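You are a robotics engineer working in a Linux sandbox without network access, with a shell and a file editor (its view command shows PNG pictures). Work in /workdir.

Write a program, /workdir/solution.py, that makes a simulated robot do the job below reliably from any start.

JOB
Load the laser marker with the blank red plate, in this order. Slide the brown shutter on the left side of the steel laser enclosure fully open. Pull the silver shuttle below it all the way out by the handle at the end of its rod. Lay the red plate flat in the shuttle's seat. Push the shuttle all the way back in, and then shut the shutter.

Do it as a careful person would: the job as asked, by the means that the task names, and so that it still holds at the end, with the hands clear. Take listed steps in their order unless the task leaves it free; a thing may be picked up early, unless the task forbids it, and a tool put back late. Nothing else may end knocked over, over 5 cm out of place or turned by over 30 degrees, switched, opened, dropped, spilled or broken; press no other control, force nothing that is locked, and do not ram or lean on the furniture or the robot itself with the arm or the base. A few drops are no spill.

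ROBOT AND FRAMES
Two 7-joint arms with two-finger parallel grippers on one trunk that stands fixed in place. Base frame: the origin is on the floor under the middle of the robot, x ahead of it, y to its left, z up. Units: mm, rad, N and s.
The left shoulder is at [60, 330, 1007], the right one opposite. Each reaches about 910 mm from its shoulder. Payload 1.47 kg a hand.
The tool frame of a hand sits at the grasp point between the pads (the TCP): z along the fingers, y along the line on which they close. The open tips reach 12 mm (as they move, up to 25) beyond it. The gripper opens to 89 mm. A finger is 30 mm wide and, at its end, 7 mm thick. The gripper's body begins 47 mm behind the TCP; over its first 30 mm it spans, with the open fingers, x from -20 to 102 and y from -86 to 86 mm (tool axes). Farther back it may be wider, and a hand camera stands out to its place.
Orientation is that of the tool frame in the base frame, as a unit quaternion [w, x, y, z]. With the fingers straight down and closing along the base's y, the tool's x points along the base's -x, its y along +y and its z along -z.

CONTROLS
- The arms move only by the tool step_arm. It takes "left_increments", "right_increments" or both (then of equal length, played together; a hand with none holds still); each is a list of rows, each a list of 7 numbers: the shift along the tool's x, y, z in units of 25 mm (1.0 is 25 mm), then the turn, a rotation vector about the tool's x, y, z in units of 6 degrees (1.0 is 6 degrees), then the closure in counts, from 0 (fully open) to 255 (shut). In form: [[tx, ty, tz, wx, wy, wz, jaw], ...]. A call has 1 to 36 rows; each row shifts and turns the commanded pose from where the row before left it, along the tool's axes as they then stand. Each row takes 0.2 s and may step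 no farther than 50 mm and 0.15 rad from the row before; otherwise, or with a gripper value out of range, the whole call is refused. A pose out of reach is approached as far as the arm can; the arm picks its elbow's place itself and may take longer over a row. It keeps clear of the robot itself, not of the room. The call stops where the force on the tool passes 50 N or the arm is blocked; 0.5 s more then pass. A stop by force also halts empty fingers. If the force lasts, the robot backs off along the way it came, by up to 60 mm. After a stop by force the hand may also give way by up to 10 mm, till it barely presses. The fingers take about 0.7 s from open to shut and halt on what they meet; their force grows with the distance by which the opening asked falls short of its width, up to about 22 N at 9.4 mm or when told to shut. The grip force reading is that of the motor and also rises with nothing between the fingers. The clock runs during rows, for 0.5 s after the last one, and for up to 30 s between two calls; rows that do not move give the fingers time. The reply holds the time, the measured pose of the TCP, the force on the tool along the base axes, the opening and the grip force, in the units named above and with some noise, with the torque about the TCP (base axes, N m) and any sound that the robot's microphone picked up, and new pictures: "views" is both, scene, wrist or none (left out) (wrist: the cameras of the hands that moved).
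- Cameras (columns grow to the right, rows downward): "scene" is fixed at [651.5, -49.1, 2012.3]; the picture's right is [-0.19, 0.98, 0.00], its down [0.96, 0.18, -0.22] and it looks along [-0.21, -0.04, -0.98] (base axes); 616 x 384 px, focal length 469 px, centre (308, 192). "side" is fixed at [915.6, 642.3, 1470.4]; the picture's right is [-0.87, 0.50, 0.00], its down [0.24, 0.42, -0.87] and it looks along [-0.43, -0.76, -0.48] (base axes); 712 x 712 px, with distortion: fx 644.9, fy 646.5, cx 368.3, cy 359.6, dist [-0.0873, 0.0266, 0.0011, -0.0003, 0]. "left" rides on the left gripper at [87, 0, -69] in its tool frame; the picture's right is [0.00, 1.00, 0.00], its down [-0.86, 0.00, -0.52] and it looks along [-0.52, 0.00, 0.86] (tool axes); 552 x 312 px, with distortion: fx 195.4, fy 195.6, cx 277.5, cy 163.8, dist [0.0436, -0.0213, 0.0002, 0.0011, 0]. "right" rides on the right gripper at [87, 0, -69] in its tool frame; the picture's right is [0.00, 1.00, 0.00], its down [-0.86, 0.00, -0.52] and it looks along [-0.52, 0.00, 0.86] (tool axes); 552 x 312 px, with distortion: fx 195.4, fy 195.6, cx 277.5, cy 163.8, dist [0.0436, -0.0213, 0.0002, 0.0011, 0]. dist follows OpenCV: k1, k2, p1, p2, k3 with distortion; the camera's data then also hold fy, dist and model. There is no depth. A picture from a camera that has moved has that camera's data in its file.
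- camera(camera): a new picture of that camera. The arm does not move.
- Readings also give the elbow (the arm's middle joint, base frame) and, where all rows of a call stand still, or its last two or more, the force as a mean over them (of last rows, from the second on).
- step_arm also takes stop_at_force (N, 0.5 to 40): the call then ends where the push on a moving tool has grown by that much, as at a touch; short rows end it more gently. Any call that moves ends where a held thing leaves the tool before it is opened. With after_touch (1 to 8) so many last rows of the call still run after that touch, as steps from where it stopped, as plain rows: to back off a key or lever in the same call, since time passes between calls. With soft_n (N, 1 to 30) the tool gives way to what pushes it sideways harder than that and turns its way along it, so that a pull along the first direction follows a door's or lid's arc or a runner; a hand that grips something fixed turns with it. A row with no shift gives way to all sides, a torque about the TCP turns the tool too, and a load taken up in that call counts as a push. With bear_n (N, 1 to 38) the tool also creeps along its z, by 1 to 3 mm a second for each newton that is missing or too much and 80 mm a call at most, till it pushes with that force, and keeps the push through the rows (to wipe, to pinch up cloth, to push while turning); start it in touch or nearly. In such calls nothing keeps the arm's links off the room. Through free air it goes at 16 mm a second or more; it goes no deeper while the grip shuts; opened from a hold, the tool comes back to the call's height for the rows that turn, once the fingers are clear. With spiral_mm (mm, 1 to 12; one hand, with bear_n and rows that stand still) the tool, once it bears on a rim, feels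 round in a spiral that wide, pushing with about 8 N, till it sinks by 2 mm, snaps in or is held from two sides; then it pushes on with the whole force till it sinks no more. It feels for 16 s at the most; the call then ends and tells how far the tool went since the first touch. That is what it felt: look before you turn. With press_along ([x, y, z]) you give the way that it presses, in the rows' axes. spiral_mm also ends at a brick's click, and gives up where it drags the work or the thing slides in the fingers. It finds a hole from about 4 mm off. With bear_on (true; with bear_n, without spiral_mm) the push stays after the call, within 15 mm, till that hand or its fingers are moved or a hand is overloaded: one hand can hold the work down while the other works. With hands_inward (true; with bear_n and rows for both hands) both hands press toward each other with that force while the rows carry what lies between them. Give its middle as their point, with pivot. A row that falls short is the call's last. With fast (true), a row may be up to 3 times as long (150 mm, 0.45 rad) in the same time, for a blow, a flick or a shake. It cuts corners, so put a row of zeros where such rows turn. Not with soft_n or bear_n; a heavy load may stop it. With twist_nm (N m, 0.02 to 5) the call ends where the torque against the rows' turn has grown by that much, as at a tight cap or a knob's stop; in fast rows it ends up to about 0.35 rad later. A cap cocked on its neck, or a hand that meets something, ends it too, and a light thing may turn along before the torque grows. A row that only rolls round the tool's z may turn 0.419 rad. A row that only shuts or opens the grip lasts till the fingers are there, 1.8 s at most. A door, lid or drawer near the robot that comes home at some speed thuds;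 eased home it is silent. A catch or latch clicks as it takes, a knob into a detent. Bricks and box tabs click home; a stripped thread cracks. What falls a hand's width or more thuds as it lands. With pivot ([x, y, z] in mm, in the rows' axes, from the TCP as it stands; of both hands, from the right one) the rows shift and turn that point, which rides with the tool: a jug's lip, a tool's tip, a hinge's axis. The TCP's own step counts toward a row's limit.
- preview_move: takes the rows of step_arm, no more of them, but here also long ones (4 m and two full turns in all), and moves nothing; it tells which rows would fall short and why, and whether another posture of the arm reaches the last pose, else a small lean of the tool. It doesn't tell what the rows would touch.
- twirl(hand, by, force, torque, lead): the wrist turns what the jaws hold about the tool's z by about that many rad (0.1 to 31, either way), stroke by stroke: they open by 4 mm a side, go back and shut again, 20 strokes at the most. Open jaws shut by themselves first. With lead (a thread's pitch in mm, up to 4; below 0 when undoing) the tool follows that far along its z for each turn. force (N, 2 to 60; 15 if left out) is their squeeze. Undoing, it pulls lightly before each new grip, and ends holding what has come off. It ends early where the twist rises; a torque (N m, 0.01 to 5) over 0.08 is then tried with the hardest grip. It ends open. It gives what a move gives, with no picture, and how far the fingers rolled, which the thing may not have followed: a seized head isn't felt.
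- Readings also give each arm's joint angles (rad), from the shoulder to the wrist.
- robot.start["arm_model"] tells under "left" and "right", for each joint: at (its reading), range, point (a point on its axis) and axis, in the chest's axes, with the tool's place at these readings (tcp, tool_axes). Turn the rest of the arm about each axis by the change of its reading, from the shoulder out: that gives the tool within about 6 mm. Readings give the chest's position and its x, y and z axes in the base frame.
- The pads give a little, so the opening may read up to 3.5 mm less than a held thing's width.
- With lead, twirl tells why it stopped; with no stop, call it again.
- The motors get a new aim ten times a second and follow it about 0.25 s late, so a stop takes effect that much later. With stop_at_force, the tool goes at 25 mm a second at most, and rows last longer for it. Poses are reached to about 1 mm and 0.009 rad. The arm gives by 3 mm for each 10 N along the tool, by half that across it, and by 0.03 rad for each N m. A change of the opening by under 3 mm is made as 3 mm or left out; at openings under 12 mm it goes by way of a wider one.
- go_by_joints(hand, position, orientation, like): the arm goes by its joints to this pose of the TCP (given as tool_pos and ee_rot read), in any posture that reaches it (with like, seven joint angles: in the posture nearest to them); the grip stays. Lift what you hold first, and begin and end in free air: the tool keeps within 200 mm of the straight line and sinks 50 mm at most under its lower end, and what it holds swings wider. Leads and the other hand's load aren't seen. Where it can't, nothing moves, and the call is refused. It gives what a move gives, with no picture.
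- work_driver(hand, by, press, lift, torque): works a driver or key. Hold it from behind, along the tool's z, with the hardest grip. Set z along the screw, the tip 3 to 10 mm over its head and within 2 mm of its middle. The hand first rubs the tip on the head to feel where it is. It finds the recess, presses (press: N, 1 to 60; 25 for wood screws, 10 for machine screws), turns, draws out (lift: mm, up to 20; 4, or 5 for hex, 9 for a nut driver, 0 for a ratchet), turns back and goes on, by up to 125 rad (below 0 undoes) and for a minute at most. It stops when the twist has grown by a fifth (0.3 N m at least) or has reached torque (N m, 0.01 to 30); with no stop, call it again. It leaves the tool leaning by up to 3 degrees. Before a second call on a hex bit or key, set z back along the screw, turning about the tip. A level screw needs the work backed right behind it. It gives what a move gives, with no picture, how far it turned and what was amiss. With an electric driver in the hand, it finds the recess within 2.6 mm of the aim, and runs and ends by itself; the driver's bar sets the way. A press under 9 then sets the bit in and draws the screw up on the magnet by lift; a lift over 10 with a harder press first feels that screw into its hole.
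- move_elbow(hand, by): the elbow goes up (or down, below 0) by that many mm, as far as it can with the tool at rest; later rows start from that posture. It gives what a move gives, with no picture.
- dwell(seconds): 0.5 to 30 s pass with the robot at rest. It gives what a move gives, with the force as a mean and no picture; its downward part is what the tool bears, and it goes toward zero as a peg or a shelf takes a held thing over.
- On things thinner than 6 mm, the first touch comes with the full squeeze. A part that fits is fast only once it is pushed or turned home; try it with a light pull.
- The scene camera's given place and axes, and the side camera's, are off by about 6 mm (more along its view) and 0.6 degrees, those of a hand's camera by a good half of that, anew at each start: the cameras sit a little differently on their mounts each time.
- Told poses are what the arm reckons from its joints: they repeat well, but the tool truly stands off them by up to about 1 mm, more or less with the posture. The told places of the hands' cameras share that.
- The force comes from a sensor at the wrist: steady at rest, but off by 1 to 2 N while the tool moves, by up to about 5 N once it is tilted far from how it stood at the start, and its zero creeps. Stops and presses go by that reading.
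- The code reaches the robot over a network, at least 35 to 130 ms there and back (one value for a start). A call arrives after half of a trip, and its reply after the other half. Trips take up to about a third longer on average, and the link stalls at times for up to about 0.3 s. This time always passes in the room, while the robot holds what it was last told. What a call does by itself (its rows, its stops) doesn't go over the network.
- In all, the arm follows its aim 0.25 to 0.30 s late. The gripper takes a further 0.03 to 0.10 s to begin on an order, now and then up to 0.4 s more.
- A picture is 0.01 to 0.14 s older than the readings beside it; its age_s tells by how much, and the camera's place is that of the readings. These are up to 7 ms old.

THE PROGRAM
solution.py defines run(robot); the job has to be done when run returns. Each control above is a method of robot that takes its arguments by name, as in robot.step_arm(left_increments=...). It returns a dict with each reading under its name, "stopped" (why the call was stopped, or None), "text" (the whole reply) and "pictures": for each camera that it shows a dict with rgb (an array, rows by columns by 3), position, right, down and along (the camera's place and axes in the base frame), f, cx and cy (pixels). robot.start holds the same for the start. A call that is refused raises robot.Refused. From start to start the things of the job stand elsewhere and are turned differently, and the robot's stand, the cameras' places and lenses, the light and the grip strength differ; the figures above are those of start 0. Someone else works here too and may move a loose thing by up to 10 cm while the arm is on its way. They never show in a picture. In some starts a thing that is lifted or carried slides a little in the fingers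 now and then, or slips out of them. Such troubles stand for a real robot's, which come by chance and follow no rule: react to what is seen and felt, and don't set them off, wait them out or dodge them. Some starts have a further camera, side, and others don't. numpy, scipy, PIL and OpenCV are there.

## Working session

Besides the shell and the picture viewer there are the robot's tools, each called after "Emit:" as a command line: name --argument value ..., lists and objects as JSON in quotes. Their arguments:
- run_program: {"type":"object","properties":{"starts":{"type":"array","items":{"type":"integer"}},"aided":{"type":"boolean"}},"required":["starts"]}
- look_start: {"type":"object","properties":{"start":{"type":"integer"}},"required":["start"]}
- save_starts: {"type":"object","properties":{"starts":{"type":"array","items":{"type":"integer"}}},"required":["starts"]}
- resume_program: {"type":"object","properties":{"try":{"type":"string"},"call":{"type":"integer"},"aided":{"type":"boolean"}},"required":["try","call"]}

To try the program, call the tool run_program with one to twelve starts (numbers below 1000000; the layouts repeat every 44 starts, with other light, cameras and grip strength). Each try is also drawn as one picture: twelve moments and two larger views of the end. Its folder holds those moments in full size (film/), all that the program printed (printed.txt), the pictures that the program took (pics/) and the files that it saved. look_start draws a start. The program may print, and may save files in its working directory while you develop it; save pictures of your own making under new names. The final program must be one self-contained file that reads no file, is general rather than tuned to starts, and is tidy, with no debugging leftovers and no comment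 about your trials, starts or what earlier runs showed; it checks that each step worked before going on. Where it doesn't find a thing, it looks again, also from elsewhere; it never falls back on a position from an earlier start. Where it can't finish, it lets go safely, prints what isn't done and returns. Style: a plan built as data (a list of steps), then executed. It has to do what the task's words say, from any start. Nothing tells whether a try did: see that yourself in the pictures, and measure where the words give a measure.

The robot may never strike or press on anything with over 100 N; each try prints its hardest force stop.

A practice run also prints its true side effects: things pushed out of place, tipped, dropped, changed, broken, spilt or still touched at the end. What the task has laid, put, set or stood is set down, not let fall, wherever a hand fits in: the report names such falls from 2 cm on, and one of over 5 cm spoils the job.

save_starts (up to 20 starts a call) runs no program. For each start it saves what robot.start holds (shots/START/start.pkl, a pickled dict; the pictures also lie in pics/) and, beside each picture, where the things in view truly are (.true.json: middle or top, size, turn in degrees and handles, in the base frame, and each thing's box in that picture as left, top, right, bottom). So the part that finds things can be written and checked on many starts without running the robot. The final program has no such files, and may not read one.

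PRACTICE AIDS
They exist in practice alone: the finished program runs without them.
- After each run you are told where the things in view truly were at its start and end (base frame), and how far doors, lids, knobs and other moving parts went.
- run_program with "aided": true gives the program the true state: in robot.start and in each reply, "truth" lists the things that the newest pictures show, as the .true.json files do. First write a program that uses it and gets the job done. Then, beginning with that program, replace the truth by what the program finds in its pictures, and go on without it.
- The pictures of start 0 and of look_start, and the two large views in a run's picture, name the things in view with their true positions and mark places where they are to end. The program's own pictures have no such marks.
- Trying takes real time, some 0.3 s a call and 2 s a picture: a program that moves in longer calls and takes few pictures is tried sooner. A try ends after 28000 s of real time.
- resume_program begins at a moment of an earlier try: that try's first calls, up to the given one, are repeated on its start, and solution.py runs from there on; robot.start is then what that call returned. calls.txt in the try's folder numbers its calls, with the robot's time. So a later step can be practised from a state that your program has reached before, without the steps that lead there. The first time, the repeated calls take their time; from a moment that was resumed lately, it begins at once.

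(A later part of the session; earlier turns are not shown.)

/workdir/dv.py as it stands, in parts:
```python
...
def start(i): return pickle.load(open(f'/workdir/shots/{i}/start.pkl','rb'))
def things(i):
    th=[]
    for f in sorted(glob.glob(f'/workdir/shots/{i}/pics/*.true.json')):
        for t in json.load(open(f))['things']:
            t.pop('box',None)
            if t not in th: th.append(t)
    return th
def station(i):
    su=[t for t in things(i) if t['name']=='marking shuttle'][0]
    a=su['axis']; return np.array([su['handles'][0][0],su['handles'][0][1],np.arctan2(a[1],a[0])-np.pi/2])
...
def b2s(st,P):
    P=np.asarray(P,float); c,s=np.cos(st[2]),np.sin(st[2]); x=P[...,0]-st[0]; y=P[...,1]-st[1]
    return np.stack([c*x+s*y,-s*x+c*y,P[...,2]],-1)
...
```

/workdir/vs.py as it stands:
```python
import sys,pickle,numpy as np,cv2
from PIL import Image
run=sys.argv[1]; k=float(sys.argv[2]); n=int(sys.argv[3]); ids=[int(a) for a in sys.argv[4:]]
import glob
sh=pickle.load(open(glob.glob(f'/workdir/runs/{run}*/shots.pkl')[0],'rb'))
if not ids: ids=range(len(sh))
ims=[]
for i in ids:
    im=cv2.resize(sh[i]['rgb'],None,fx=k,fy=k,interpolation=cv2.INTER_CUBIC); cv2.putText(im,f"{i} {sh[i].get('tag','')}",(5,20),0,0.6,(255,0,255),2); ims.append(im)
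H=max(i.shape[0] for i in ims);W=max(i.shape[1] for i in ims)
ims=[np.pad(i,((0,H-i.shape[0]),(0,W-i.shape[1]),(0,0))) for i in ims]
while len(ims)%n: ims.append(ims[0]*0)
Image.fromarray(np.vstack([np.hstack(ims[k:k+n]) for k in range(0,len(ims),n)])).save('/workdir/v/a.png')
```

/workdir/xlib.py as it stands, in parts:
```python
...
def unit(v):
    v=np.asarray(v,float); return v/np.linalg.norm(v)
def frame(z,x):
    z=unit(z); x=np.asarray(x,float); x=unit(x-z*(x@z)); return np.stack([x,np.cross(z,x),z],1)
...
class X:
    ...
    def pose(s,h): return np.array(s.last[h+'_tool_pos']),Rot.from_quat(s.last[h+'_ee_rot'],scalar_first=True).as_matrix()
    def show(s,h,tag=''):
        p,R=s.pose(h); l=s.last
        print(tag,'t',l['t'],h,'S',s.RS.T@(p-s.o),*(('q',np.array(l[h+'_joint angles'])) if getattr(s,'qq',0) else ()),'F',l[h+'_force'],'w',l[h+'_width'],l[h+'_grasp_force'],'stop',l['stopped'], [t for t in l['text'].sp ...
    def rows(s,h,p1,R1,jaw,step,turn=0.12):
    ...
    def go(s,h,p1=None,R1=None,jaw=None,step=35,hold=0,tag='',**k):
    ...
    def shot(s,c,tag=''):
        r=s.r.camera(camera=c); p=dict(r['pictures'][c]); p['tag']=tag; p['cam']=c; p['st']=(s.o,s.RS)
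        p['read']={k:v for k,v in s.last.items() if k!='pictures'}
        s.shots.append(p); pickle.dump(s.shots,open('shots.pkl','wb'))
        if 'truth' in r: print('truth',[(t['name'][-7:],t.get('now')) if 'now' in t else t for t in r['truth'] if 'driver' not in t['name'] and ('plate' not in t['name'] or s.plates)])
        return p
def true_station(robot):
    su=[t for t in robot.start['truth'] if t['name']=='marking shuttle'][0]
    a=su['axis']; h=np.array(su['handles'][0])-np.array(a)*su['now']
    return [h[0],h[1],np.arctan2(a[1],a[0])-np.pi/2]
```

```bash
cd /workdir; grep -v '^truth' runs/007_start2/printed.txt | cut -c1-220 | sed 's/ right S/ S/; s/ stop None \[\]//'
```

```text
 err [-0.3  0.9  0.3] 0.004 t 3.6 left S [-361.3  691.9 1300.3] F [0.2, -0.1, -0.1] w 88.8 0.1
{'name': 'blank plate', 'centre': [520.0, -105.0, 901.0], 'size': [110.0, 50.0, 3.0], 'yaw': 173.0, 'tilt': 0, 'foot_top_z': [900.0, 903.0]}
 err [-0.2  0.1  0.2] 0.006 t 5.7 S [-250.2  150.1 1250.2] F [0.0, 0.2, 0.4] w 88.8 0.0
 err [-0.1  0.3 -0.2] 0.003 t 7.7 S [-100.1   60.3 1079.8] F [-0.6, -0.2, -0.1] w 88.8 0.1
 err [-0.14  0.73  0.2 ] 0.004 t 11.2 S [ -60.1  -21.7 1041.2] F [2.2, 0.7, 1.2] w 47.4 0.0
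 err [ 0.3  0.  -0.1] 0.006 t 14.3 S [ -13.7  -61.  1025.9] F [2.2, 0.8, 1.1] w 47.4 0.0
grip err [-0.1  1.   1. ] 0.004 t 16.3 S [ -14.1  -60.  1027. ] F [1.8, 0.9, 3.5] w 21.8 27.8
up err [-0.1  0.9 -6.5] 0.003 t 21.5 S [ -14.1  -60.1 1127.5] F [1.3, 1.1, -7.0] w 21.8 27.8 stop stopped in row 11 (right hand): the force on the tool changed by as much as was asked; the commanded pose now lies o
 err [0.1 0.  0. ] 0.003 t 22.9 S [ -14.   -60.1 1127.5] F [1.9, 1.1, -4.4] w 21.8 27.9
open err [0.1 0.  0.4] 0.003 t 24.9 S [ -14.   -60.1 1127.9] F [2.1, 0.9, 1.0] w 46.6 0.0
 err [-0.43 -0.77 -0.6 ] 0.003 t 25.9 S [ -60.3  -22.2 1127.3] F [2.4, 0.7, 0.9] w 46.6 0.1
 err [-0.1  0.2 -0.3] 0.002 t 29.2 S [ -60.1   50.2 1089.7] F [0.2, 0.0, -0.3] w 46.6 0.0
 err [-0.1 -0.8  0.8] 0.002 t 30.4 S [  -0.1   14.2 1040.8] F [0.2, 0.1, -0.1] w 46.6 0.2
 err [-0.2 -1.1  0. ] 0.003 t 33.3 S [ -0.2   0.9 985. ] F [0.3, -0.2, -0.2] w 46.6 0.1
grip err [-0.1 -1.1  0. ] 0.003 t 35.3 S [ -0.1   0.9 985. ] F [-0.2, -0.4, 0.3] w 21.5 27.6
out err [ 0.1 -8.8  0.3] 0.005 t 42.5 S [  0.1 151.2 985.3] F [1.0, -1.4, -0.4] w 21.5 28.3 stop stopped in row 16 (right hand): the force on the tool changed by as much as was asked; the commanded pose now lies on
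open err [ 0.  -0.1  0. ] 0.000 t 44.6 S [  0.1 151.1 985.3] F [0.2, -0.1, -0.3] w 47.4 0.0
 err [-0.5  0.2  0.7] 0.002 t 45.8 S [  -0.5  160.2 1050.7] F [0.2, -0.3, 0.0] w 47.4 0.0
 err [-0.6  0.6  0.4] 0.005 t 47.4 S [  -0.6    0.6 1020.4] F [-0.3, 0.5, 0.4] w 0.0 21.2
 err [0.6 0.3 0. ] 0.004 t 48.4 S [  0.6  -7.7 985. ] F [-0.1, 0.1, 0.2] w 0.0 21.7
floor err [0.  0.2 8.4] 0.004 t 51.1 S [  0.   -7.8 978.4] F [-0.5, 0.1, 0.8] w 0.0 22.3 stop stopped in row 11 (right hand): the force on the tool changed by as much as was asked; the commanded pose now lies on th
 err [0.1 0.1 0. ] 0.000 t 52.5 S [  0.1  -7.7 978.4] F [-0.3, 0.1, 0.4] w 0.0 22.5
 err [ 0.3 -0.1  0.2] 0.006 t 53.9 S [  0.3  -8.1 990.2] F [-0.1, 0.1, -0.1] w 50.3 0.0
rim err [0.6 0.  9.3] 0.006 t 57.7 S [  0.6  -8.  979.3] F [-0.2, 0.1, 0.8] w 50.3 0.1 stop stopped in row 16 (right hand): the force on the tool changed by as much as was asked; the commanded pose now lies on the 
 err [0.1 0.  0.1] 0.000 t 59.1 S [  0.7  -8.  979.4] F [0.0, 0.0, 0.5] w 50.3 0.2
 err [-1.3  0.3 -0.7] 0.000 t 60.1 S [  -1.3   10.3 1029.3] F [-0.1, -0.2, 0.0] w 50.3 0.0
small 0.3 err [-0.7  0.4 -0.5] 0.000 t 60.9 S [  -0.4   10.7 1029.8] F [0.0, 0.0, 0.3] w 50.3 0.1
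small 0.3 err [-0.8  0.2  0.2] 0.000 t 61.7 S [  -0.2   10.8 1030.8] F [0.1, -0.2, 0.2] w 50.3 0.0
small 0.3 err [-0.4  0.6  0.1] 0.000 t 62.5 S [   0.5   11.5 1031. ] F [-0.1, 0.0, 0.3] w 50.3 0.0
small 0.3 err [-0.7  0.2 -0.3] 0.000 t 63.3 S [   0.5   11.4 1030.9] F [-0.2, 0.0, 0.3] w 50.3 0.1
small -0.5 err [-1.   0.4  0. ] 0.000 t 64.1 S [  -0.3   11.1 1030.7] F [-0.3, 0.2, 0.0] w 50.3 0.0
small -0.5 err [-0.5  0.7  0.6] 0.000 t 64.9 S [  -0.3   10.9 1030.8] F [0.0, 0.1, 0.2] w 50.3 0.0
small 1.0 err [-0.7  0.1 -0.4] 0.000 t 65.7 S [   0.5   11.3 1030.8] F [0.0, 0.1, 0.2] w 50.3 0.0
small -1.0 err [-0.4  0.7  0.7] 0.000 t 66.5 S [  -0.2   10.9 1030.9] F [-0.2, 0.1, 0.4] w 50.3 0.1
 err [-0.4 -0.4 -0.7] 0.006 t 68.4 S [-100.4  129.6 1059.3] F [0.1, -0.2, 0.3] w 0.0 18.7
 err [-1.1   0.   -0.68] 0.003 t 72.0 S [-104.6  123.5  960. ] F [0.2, 0.8, 1.8] w 0.0 18.2
touch err [-0.2  -0.3  10.12] 0.005 t 76.3 S [-103.7  123.2  930.8] F [0.4, 0.9, 2.3] w 0.0 21.9 stop stopped in row 18 (right hand): the force on the tool changed by as much as was asked; the commanded pose now li
 err [0. 0. 0.] 0.000 t 77.7 S [-103.7  123.2  930.8] F [0.3, 1.1, 2.2] w 0.0 21.5
drag err [-0.6 -0.1  0. ] 0.003 t 80.2 S [-144.3  153.1  930.8] F [1.5, 0.3, 4.5] w 0.0 22.3
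 err [-0.5  0.2 -1.1] 0.004 t 81.4 S [-144.8  153.3  989.7] F [-0.1, 0.6, 1.8] w 0.0 18.4
{'name': 'blank plate', 'centre': [520.0, -105.0, 901.0], 'size': [110.0, 50.0, 3.0], 'yaw': 173.0, 'tilt': 0, 'foot_top_z': [900.0, 903.0]}
 err [-0.35  0.26 -1.  ] 0.004 t 86.0 S [-111.2  138.7  999. ] F [0.0, 0.3, 0.4] w 66.2 0.1
 err [-0.15  0.86 -0.8 ] 0.003 t 87.1 S [-111.   139.3  929.2] F [0.2, -0.1, 0.5] w 66.2 0.2
mat err [0.05 0.86 7.7 ] 0.002 t 90.0 S [-110.8  139.3  919.7] F [0.2, 0.1, 0.6] w 66.2 0.1 stop stopped in row 11 (right hand): the force on the tool changed by as much as was asked; the commanded pose now lies on
 err [0.1 0.  0. ] 0.000 t 91.4 S [-110.7  139.3  919.7] F [0.1, 0.2, 0.5] w 66.2 0.1
lift err [-0.1 -0.3  0. ] 0.000 t 92.3 S [-110.9  139.   922.2] F [-0.2, -0.1, 0.2] w 66.2 0.0
close err [0.2 0.  1. ] 0.000 t 94.0 S [-110.6  139.3  923.2] F [-0.4, -0.1, 2.5] w 50.0 27.9
 err [-0.4 -0.5  0.4] 0.002 t 95.5 S [-111.2  138.8  942.6] F [0.1, 0.2, -0.4] w 50.0 28.0
{'name': 'blank plate', 'centre': [519.0, -104.0, 921.0], 'size': [110.0, 50.0, 3.0], 'yaw': 173.0, 'tilt': 0, 'foot_top_z': [919.0, 922.0]}
 err [-0.2 -1.3 -0.1] 0.002 t 97.5 S [-100.2  128.7  999.9] F [0.1, 0.2, -0.4] w 50.0 27.8
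 err [ 0.1 -0.3 -0.7] 0.005 t 100.7 S [-69.9  29.7 999.3] F [0.1, 0.0, -0.3] w 50.0 28.2
 err [ 0.5  1.6 -1.5] 0.007 t 103.2 S [  0.5  -7.4 998.5] F [-2.1, 3.3, -0.1] w 50.0 28.4
{'name': 'blank plate', 'centre': [611.0, -268.0, 977.0], 'size': [110.0, 50.0, 3.0], 'yaw': 90.0, 'tilt': 0, 'foot_top_z': [975.0, 979.0]}
 err [ 0.1 -0.5 -0.8] 0.005 t 104.3 S [  0.1  -9.5 985.2] F [0.1, 0.1, -0.3] w 50.0 27.4
seat err [ 0.6 -0.2  9.5] 0.005 t 107.1 S [  0.6  -9.2 979.5] F [0.0, 0.1, 0.7] w 50.0 27.7 stop stopped in row 11 (right hand): the force on the tool changed by as much as was asked; the commanded pose now lies on
 err [0. 0. 0.] 0.000 t 108.5 S [  0.6  -9.2 979.5] F [0.0, 0.1, 0.5] w 50.0 28.4
release err [ 0.1 -0.1  0. ] 0.000 t 110.0 S [  0.7  -9.3 979.5] F [0.0, 0.0, 0.2] w 60.7 0.1
 err [-0.8  0.6  0. ] 0.002 t 111.2 S [  -0.8    0.6 1000. ] F [0.2, 0.3, 0.2] w 60.7 0.0
 err [-1.  0. -1.] 0.004 t 112.6 S [  -1.   60. 1079.] F [-0.1, 0.0, -0.4] w 60.7 0.0
{'name': 'blank plate', 'centre': [611.0, -270.0, 955.0], 'size': [110.0, 50.0, 3.0], 'yaw': 90.0, 'tilt': 0, 'foot_top_z': [954.0, 957.0]}
```

```bash
cd /workdir; python3 - <<'E'
from dv import *
for i in range(44):
    st=station(i); t=[t for t in things(i) if t['name']=='blank plate' and t['yaw']!=-90][0]
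    c=np.array(t['centre'][:2]); o=[]
    for sh in ([60,-330],[60,330]):
        d=c-sh; b=abs((t['yaw']-np.degrees(np.arctan2(d[1],d[0]))+90)%180-90); o+=[round(np.linalg.norm(d)),round(b)]
    if o[0]>690: print(i,'S',b2s(st,t['centre'])[:2].round(),'R',o[:2],'L',o[2:],'FAR' if o[2]>690 else '')
E
python3 vs.py 007 1.2 3 0 2 4 5 6 7 9 12 13 15 17 19
```

```text
0 S [  7. 425.] R [829, 8] L [616, 60] 
3 S [-24. 302.] R [739, 32] L [682, 23] 
4 S [198. 320.] R [786, 74] L [761, 56] FAR
5 S [ 81. 181.] R [780, 11] L [829, 59] FAR
6 S [181. 314.] R [924, 62] L [871, 75] FAR
8 S [ 12. 423.] R [799, 39] L [631, 15] 
9 S [ 67. 267.] R [735, 88] L [756, 39] FAR
11 S [190. 261.] R [820, 77] L [803, 55] FAR
14 S [165. 355.] R [728, 2] L [760, 55] FAR
16 S [195. 224.] R [875, 58] L [850, 77] FAR
17 S [ 78. 475.] R [883, 9] L [686, 57] 
18 S [165. 245.] R [849, 46] L [921, 2] FAR
22 S [ 86. 487.] R [859, 33] L [643, 83] 
23 S [ 40. 383.] R [837, 78] L [716, 53] FAR
24 S [ 96. 325.] R [699, 51] L [666, 6] 
26 S [ 30. 434.] R [711, 73] L [563, 46] 
28 S [ 77. 248.] R [829, 34] L [863, 12] FAR
30 S [120. 217.] R [830, 52] L [848, 5] FAR
32 S [206. 529.] R [1048, 14] L [807, 25] FAR
33 S [150. 227.] R [703, 87] L [761, 40] FAR
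35 S [  7. 374.] R [725, 24] L [592, 83] 
38 S [132. 464.] R [879, 78] L [691, 54] FAR
40 S [170. 235.] R [725, 69] L [774, 59] FAR
```

View /workdir/v/a.png

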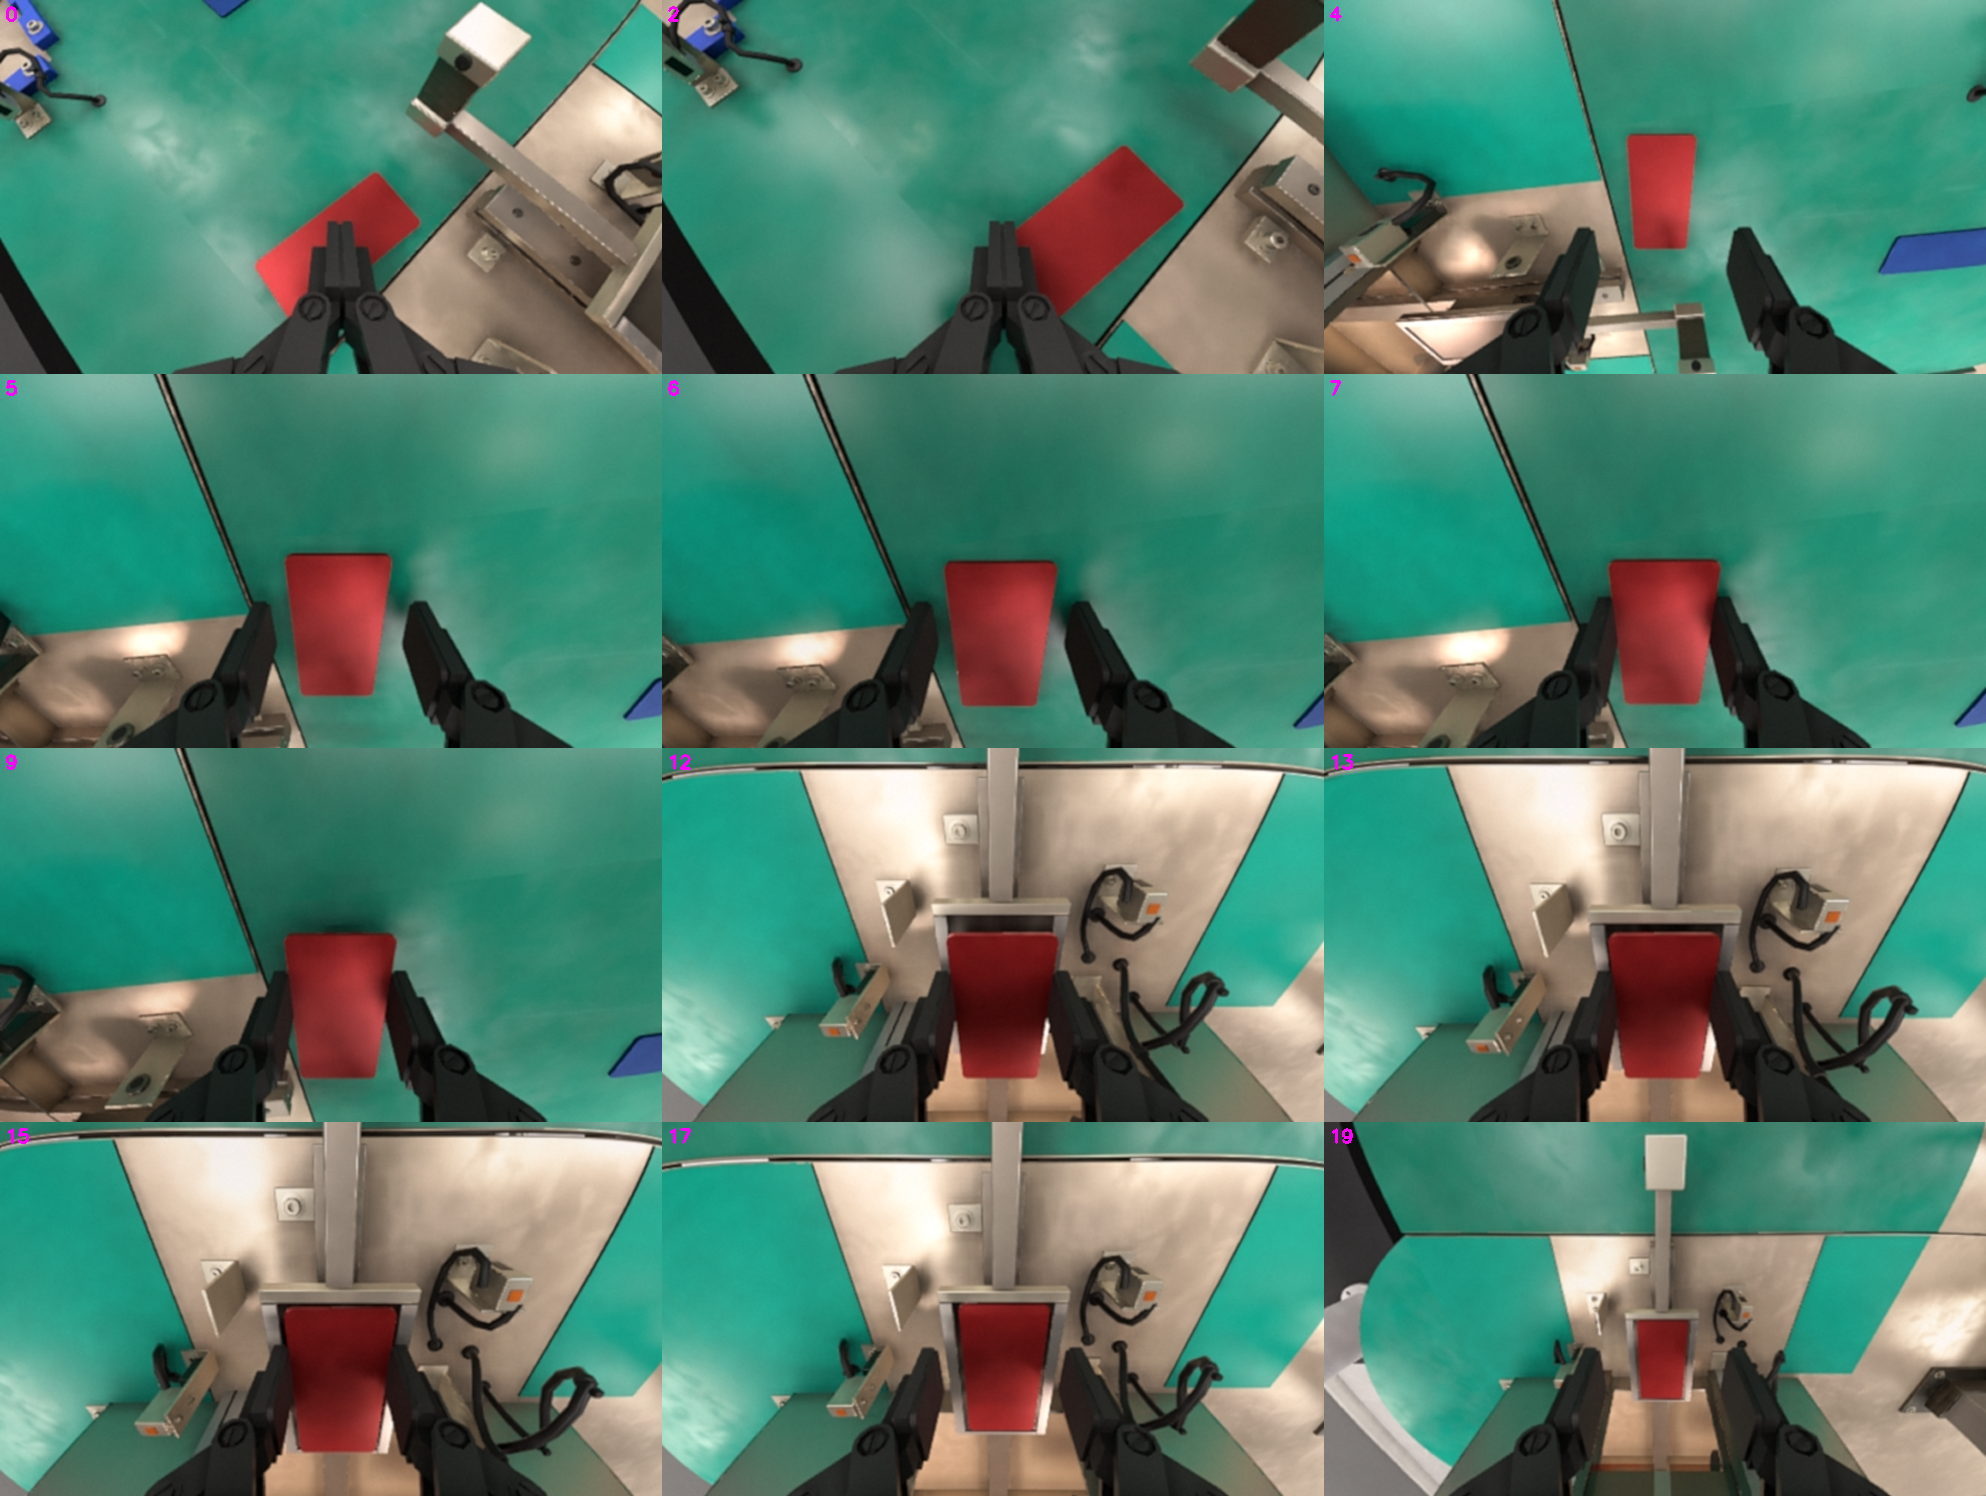

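```bash
cd /workdir; mkdir -p parts; cat > parts/kin0.py <<'E'
class Arm:
    def __init__(self, start, name):
        model = start["arm_model"][name]
        chest = np.array(start["chest position"]); tilt = np.array(start["chest axes"]).T
        self.name = name
        self.at = np.array(model["at"]); self.low, self.high = np.array(model["range"]).T
        self.point = np.array(model["point"]) @ tilt.T + chest
        axis = np.array(model["axis"]) @ tilt.T
        self.axis = axis / np.linalg.norm(axis, axis=1)[:, None]
        self.tcp = np.array(model["tcp"]) @ tilt.T + chest
        self.rot = Rot.from_matrix(tilt @ np.array(model["tool_axes"]).T).as_matrix()
        self.shoulder = self.point[0]; self.sense = np.sign(self.axis[0, 2])
    def forward(self, q):
        q = np.atleast_2d(q); n = len(q)
        turns = Rot.from_rotvec(((q - self.at)[:, :, None] * self.axis).reshape(-1, 3)).as_matrix().reshape(n, 7, 3, 3)
        R = np.tile(np.eye(3), (n, 1, 1)); t = np.zeros((n, 3)); P = np.empty((n, 7, 3)); A = np.empty((n, 7, 3))
        for i in range(7):
            P[:, i] = R @ self.point[i] + t; A[:, i] = R @ self.axis[i]
            R = R @ turns[:, i]; t = P[:, i] - R @ self.point[i]
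        return R @ self.tcp + t, R @ self.rot, P, A
    def solve(self, p, R, q, rounds=60):
        q = np.array(np.atleast_2d(q), float)
        for k in range(rounds):
            p0, R0, P, A = self.forward(q)
            e = np.hstack([(p - p0) / 300, Rot.from_matrix(R @ R0.transpose(0, 2, 1)).as_rotvec()])
            J = np.concatenate([np.cross(A, p0[:, None] - P) / 300, A], 2).transpose(0, 2, 1)
            pull = np.zeros_like(q); pull[:, 2] = -0.5 * q[:, 2] * (k < rounds - 8)
            dq = pull + (J.transpose(0, 2, 1) @ np.linalg.solve(J @ J.transpose(0, 2, 1) + 1e-3 * np.eye(6), (e - (J @ pull[..., None])[..., 0])[..., None]))[..., 0]
            dq *= np.minimum(1, 0.4 / (np.abs(dq).max(1, keepdims=True) + 1e-9))
            q = np.clip(q + dq, self.low + 0.05, self.high - 0.05)
        return q, np.abs(e).max(1)
    def natural(self, p, R):
        d = p - self.shoulder; az = np.arctan2(d[1], d[0])
        seeds = np.array([[self.sense * az, 0.4, 0, 1.3, 0, 1.2, r] for r in (-2.2, 0, 2.2)])
        q, e = self.solve(p, R, seeds)
        k = np.argmin(e * 100 + np.abs(q[:, 4]) * 0.1); return q[k], e[k]
def joints(x, arm, p, R, tag=''):
    q, e = arm.natural(p, R); h = arm.name
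    x.last = x.r.go_by_joints(hand=h, position=p.tolist(), orientation=Rot.from_matrix(R).as_quat(scalar_first=True).tolist(), like=q.tolist())
    x.cmd[h] = (p, R)
    x.show(h, tag + ' GJ e %.4f want %s err %s' % (e, q, x.pose(h)[0] - p))
E
cat > e4.py <<'E'
def plate(x):
    r=x.r.camera(camera='scene')
    t=[t for t in r['truth'] if t['name']=='blank plate' and t['yaw']!=-90][0]; print(t)
    return np.array(t['centre']),np.radians(t['yaw'])
def tip(w): return 12+55*np.sqrt(1-(w/110-0.15)**2)-41.4
def run(robot):
    x=X(robot); x.station(true_station(robot)); x.qq=1
    L=Arm(robot.start,'left'); h='left'
    c,yaw=plate(x)
    V=lambda v: frame((0,0,-1),v)
    joints(x,L,x.P(-150,450,1200),V((-1,0.5,0))); x.shot(h)
    joints(x,L,x.P(-100,500,1100),V((0,-1,0))); x.shot(h)
    joints(x,L,x.P(-200,500,1100),V((0,-1,0))); x.shot(h)
    joints(x,L,x.P(-50,560,1150),frame((0.2,0.3,-1),(0,-1,0))); x.shot(h)
    joints(x,L,x.P(-200,400,1100),V((1,0,0))); x.shot(h)
    for y,z in ((330,1150),(230,1050),(330,1000)):
        joints(x,L,x.P(110,y,z),frame((1,-0.3,-0.1),(0,0,1))); x.shot(h)
    d=unit([*(c-L.shoulder)[:2],0]); u=np.array([np.cos(yaw),np.sin(yaw),0]); n=np.array([-u[1],u[0],0]); n*=np.sign(n@d); u*=-np.sign(u@d)
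    t=np.radians(55); z=d*np.sin(t)+[0,0,-np.cos(t)]; R=frame(z,(0,0,1))
    C=c+n*33+u*15; C[2]=900
    T=C-R@[-15,0,tip(0)]
    x.go(h,jaw=255,hold=2)
    joints(x,L,T+[0,0,40]-d*60,R); x.shot(h)
    x.go(h,T+[0,0,15],step=10,stop_at_force=4); x.shot(h); x.shot('side')
    x.go(h,T+[0,0,-5],step=1,stop_at_force=2,tag='mat'); print(T)
    for k in range(3):
        x.go(h,x.cmd[h][0]-n*40,step=5,stop_at_force=10,tag='rake'); x.shot(h); plate(x)
    x.shot('side')
    x.go(h,x.cmd[h][0]+[0,0,60])
    c,yaw=plate(x)
    d=unit([*(c-L.shoulder)[:2],0]); u=np.array([np.cos(yaw),np.sin(yaw),0]); u*=np.sign(u@d)
    t=np.radians(35); z=u*np.sin(t)+[0,0,-np.cos(t)]; R=frame(z,(0,0,1))
    C=c-u*15; C[2]=900
    T=C-R@[-15,0,tip(50)]
    x.go(h,jaw=66,hold=2)
    joints(x,L,T+[0,0,60],R); x.shot(h)
    x.go(h,T+[0,0,8],step=10,stop_at_force=4); x.shot(h)
    x.go(h,T+[0,0,-9],step=1,stop_at_force=2,tag='mat'); print(T)
    x.go(h,x.cmd[h][0]+[0,0,2.2],hold=1)
    x.go(h,jaw=255,hold=2,tag='close'); x.shot(h); plate(x)
    x.go(h,x.cmd[h][0]+[0,0,15],step=3); x.shot(h); x.shot('side'); plate(x)
    x.go(h,x.cmd[h][0]-d*100,step=10); x.shot(h); plate(x)
    x.go(h,x.cmd[h][0]-[0,0,22],step=1,stop_at_force=2,tag='down'); plate(x)
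    x.go(h,jaw=66,hold=2); x.go(h,x.cmd[h][0]+[0,0,60]); plate(x)
E
sed -i "s/'stop',l\['stopped'\]/'stop',(l['stopped'] or '')[:70]/; s/('left','right','t:','chest')/('left','right','t:','chest','stopped')/" xlib.py; cat xlib.py parts/kin0.py e4.py > solution.py
```

```text
(no output)
```

Emit:
run_program --starts '[16]' --aided true

```text
start 16: the program crashed; ended at 49 s after 38 calls; force stops 0; side effects: none; picture: runs/008_start16/film.png
truly, at the start (base frame, mm): laser shutter middle [664.0, -281.0, 999.0], slid to -0.0 (shut 0.0, open 100.0); marking shuttle middle [661.0, -334.0, 948.0], slid to 0.0 (shut 0.0, open 150.0); blank plate middle [856.0, 33.0, 901.0], turned -97.0 degrees
truly, at the end (base frame, mm): laser shutter middle [664.0, -281.0, 999.0], slid to -0.0 (shut 0.0, open 100.0); marking shuttle middle [661.0, -334.0, 948.0], slid to 0.0 (shut 0.0, open 150.0); blank plate middle [826.0, 33.0, 901.0], turned -89.0 degrees; blank plate middle [660.0, 179.0, 901.0], turned -90.0 degrees; electric screwdriver middle [925.0, 31.0, 1102.0], turned -90.0 degrees; screwdriver cord middle [1088.0, -36.0, 1226.0]
truly, parts that move: laser shutter slides from 0 (shut) to 100 (open) mm: -0 at the start, -0 to -0 on the way, -0 at the end; marking shuttle slides from 0 (shut) to 150 (open) mm: 0 at the start, 0 to 0 on the way, 0 at the end
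rr [ 0.1  -0.27  2.6 ] 0.007 t 40.6 left S [179.3 243.7 929.2] q [ 0.34  0.89  0.02  1.32  0.11 -0.04 -0.12] F [0.8, 0.5, 3.2] w 0.0 15.2 stop  ['stops so far: 1']
truth [('shutter', -0.0), ('shuttle', 0.0)]
{'name': 'blank plate', 'centre': [827.0, 33.0, 901.0], 'size': [110.0, 50.0, 3.0], 'yaw': -89.0, 'tilt': 0, 'foot_top_z': [900.0, 903.0]}
rake err [ 0.7  -0.85  2.8 ] 0.008 t 43.2 left S [140.2 248.  929.4] q [ 0.35  0.76  0.02  1.56  0.12 -0.15 -0.12] F [1.4, 0.1, 3.4] w 0.0 15.3 stop  ['stops so far: 1']
truth [('shutter', -0.0), ('shuttle', 0.0)]
{'name': 'blank plate', 'centre': [826.0, 33.0, 901.0], 'size': [110.0, 50.0, 3.0], 'yaw': -89.0, 'tilt': 0, 'foot_top_z': [900.0, 903.0]}
rake err [ 0.71 -0.32  0.  ] 0.004 t 45.7 left S [100.5 253.4 926.6] q [ 0.37  0.65  0.02  1.76  0.13 -0.24 -0.12] F [1.4, 0.1, 1.7] w 0.0 16.5 stop  ['stops so far: 1']
truth [('shutter', -0.0), ('shuttle', 0.0)]
{'name': 'blank plate', 'centre': [826.0, 33.0, 901.0], 'size': [110.0, 50.0, 3.0], 'yaw': -89.0, 'tilt': 0, 'foot_top_z': [900.0, 903.0]}
truth [('shutter', -0.0), ('shuttle', 0.0)]
 err [ 0.11 -0.12 -1.7 ] 0.002 t 47.0 left S [ 99.9 253.6 984.9] q [ 0.4   0.54 -0.02  1.75  0.14 -0.11 -0.11] F [-0.6, 0.1, -0.2] w 0.0 17.0 stop  ['stops so far: 1']
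{'name': 'blank plate', 'centre': [826.0, 33.0, 901.0], 'size': [110.0, 50.0, 3.0], 'yaw': -89.0, 'tilt': 0, 'foot_top_z': [900.0, 903.0]}
 err [ 0.31 -0.02 -0.9 ] 0.000 t 48.9 left S [100.1 253.7 985.7] q [ 0.4   0.54 -0.02  1.75  0.14 -0.11 -0.11] F [-0.8, 0.5, -0.3] w 66.3 0.1 stop  ['stops so far: 1']
Traceback (most recent call last):
  File "solution.py", line 127, in run
    joints(x,L,T+[0,0,60],R); x.shot(h)
    ~~~~~~^^^^^^^^^^^^^^^^^^
  File "solution.py", line 89, in joints
    x.last = x.r.go_by_joints(hand=h, position=p.tolist(), orientation=Rot.from_matrix(R).as_quat(scalar_first=True).tolist(), like=q.tolist())
             ~~~~~~~~~~~~~~~~^^^^^^^^^^^^^^^^^^^^^^^^^^^^^^^^^^^^^^^^^^^^^^^^^^^^^^^^^^^^^^^^^^^^^^^^^^^^^^^^^^^^^^^^^^^^^^^^^^^^^^^^^^^^^^^^^^
Refused: it found no way there; nothing moved
```

```bash
cd /workdir; grep -v '^truth' runs/008_start16/printed.txt | cut -c1-330 | sed "s/ left S/ S/; s/ stop  \[\]//; s/'name': 'blank plate', //; s/'size[^]]*\], //" | head -32
```

```text
{'centre': [856.0, 33.0, 901.0], 'yaw': -97.0, 'tilt': 0, 'foot_top_z': [900.0, 903.0]}
 GJ e 0.0000 want [ 0.16  0.03 -0.    1.32 -0.    1.79  2.83] err [0.6 0.1 0. ] t 6.7 S [-149.4  450.1 1200. ] q [ 0.14  0.04  0.02  1.32 -0.    1.79  2.83] F [0.8, -0.4, 0.3] w 88.7 0.2
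 GJ e 0.0000 want [ 0.04  0.09 -0.    1.56 -0.    1.5  -1.53] err [ 0.3  0.1 -0.2] t 12.5 S [ -99.7  500.1 1099.8] q [-0.02  0.09  0.07  1.55 -0.01  1.5  -1.52] F [0.5, -0.6, 0.3] w 88.7 0.0
 GJ e 0.0000 want [ 0.05 -0.26  0.    1.93 -0.    1.47 -1.52] err [-0.2 -0.2  0.3] t 13.8 S [-200.2  499.8 1100.3] q [ 0.05 -0.26  0.    1.92 -0.    1.47 -1.52] F [0.3, 0.3, 0.6] w 88.7 0.0
 GJ e 0.0000 want [ 0.05  0.12 -0.    1.45 -0.3   1.4  -1.46] err [ 0.2  0.3 -0.2] t 15.2 S [ -49.8  560.3 1149.8] q [ 0.04  0.13  0.02  1.44 -0.3   1.4  -1.46] F [0.2, 0.9, -0.3] w 88.7 0.0
 GJ e 0.0000 want [ 0.29 -0.2   0.    1.87 -0.    1.47  0.29] err [-0.2 -0.3 -0.4] t 18.1 S [-200.2  399.7 1099.6] q [ 0.24 -0.2   0.04  1.87  0.01  1.47  0.29] F [0.7, -0.1, 0.2] w 88.7 0.1
 GJ e 0.0000 want [ 0.23  0.42  0.    1.83 -0.1  -0.58  0.08] err [-0.2 -0.1 -0.1] t 21.6 S [ 109.8  329.9 1149.9] q [ 1.03  1.05 -1.56  1.65 -0.6  -0.9   1.59] F [-1.2, 0.3, -0.9] w 88.7 0.0
 GJ e 0.0000 want [ 0.46  0.7  -0.    1.69  0.25 -0.74 -0.17] err [-0.1 -0.4  0.2] t 25.4 S [ 109.9  229.6 1050.2] q [-0.1   0.93  0.95  1.62  0.38 -0.87 -0.96] F [-1.2, 0.4, -0.5] w 88.7 0.0
 GJ e 0.0000 want [ 0.24  0.72  0.    1.85 -0.06 -0.9   0.03] err [ -4.7 -85.2  14.4] t 27.0 S [ 105.3  244.8 1014.4] q [ 0.06  0.83  0.53  1.72  0.18 -0.89 -0.52] F [-1.3, 0.0, -0.6] w 88.7 0.0 stop stopped (left hand): the arm was blocked; the commanded pose is now th ['the left forearm leant on something, up to 33 N', 's
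 err [ -4.5 -85.6  14.4] 0.044 t 28.9 S [ 105.5  244.4 1014.4] q [ 0.06  0.84  0.53  1.71  0.18 -0.9  -0.52] F [-1.3, -0.2, -0.6] w 0.0 17.1 stop  ['the left forearm leant on something, up to 10 N', 'stops so far: 1']
 GJ e 0.0000 want [ 0.32  0.75  0.04  1.45  0.14 -0.02 -0.17] err [-0.36  0.12 -0.41] t 30.7 S [161.9 260.1 966.2] q [ 0.31  0.75  0.04  1.45  0.12 -0.02 -0.15] F [-0.7, 0.2, -0.1] w 0.0 17.3 stop  ['the left forearm leant on something, up to 6 N', 'stops so far: 1']
 err [0.53 0.29 0.19] 0.004 t 33.9 S [219.  239.3 941.8] q [ 0.33  1.05  0.01  0.98  0.1   0.14 -0.12] F [-0.4, 0.7, -0.8] w 0.0 16.9 stop  ['stops so far: 1']
mat err [0.43 0.09 4.99] 0.004 t 38.4 S [218.9 239.1 926.6] q [ 0.33  1.08  0.01  0.99  0.1   0.12 -0.12] F [-0.1, 0.2, 0.3] w 0.0 17.1 stop stopped in row 19 (left hand): the force on the tool changed by as muc ['stops so far: 1']
[879.47  48.01 926.61]
rake err [ 0.1  -0.27  2.6 ] 0.007 t 40.6 S [179.3 243.7 929.2] q [ 0.34  0.89  0.02  1.32  0.11 -0.04 -0.12] F [0.8, 0.5, 3.2] w 0.0 15.2 stop  ['stops so far: 1']
{'centre': [827.0, 33.0, 901.0], 'yaw': -89.0, 'tilt': 0, 'foot_top_z': [900.0, 903.0]}
rake err [ 0.7  -0.85  2.8 ] 0.008 t 43.2 S [140.2 248.  929.4] q [ 0.35  0.76  0.02  1.56  0.12 -0.15 -0.12] F [1.4, 0.1, 3.4] w 0.0 15.3 stop  ['stops so far: 1']
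{'centre': [826.0, 33.0, 901.0], 'yaw': -89.0, 'tilt': 0, 'foot_top_z': [900.0, 903.0]}
rake err [ 0.71 -0.32  0.  ] 0.004 t 45.7 S [100.5 253.4 926.6] q [ 0.37  0.65  0.02  1.76  0.13 -0.24 -0.12] F [1.4, 0.1, 1.7] w 0.0 16.5 stop  ['stops so far: 1']
{'centre': [826.0, 33.0, 901.0], 'yaw': -89.0, 'tilt': 0, 'foot_top_z': [900.0, 903.0]}
 err [ 0.11 -0.12 -1.7 ] 0.002 t 47.0 S [ 99.9 253.6 984.9] q [ 0.4   0.54 -0.02  1.75  0.14 -0.11 -0.11] F [-0.6, 0.1, -0.2] w 0.0 17.0 stop  ['stops so far: 1']
{'centre': [826.0, 33.0, 901.0], 'yaw': -89.0, 'tilt': 0, 'foot_top_z': [900.0, 903.0]}
 err [ 0.31 -0.02 -0.9 ] 0.000 t 48.9 S [100.1 253.7 985.7] q [ 0.4   0.54 -0.02  1.75  0.14 -0.11 -0.11] F [-0.8, 0.5, -0.3] w 66.3 0.1 stop  ['stops so far: 1']
Traceback (most recent call last):
  File "solution.py", line 127, in run
    joints(x,L,T+[0,0,60],R); x.shot(h)
    ~~~~~~^^^^^^^^^^^^^^^^^^
  File "solution.py", line 89, in joints
```

```bash
cd /workdir; python3 vs.py 008 1.2 3 0 1 2 3 4 5 6 9 11
```

```text
(no output)
```

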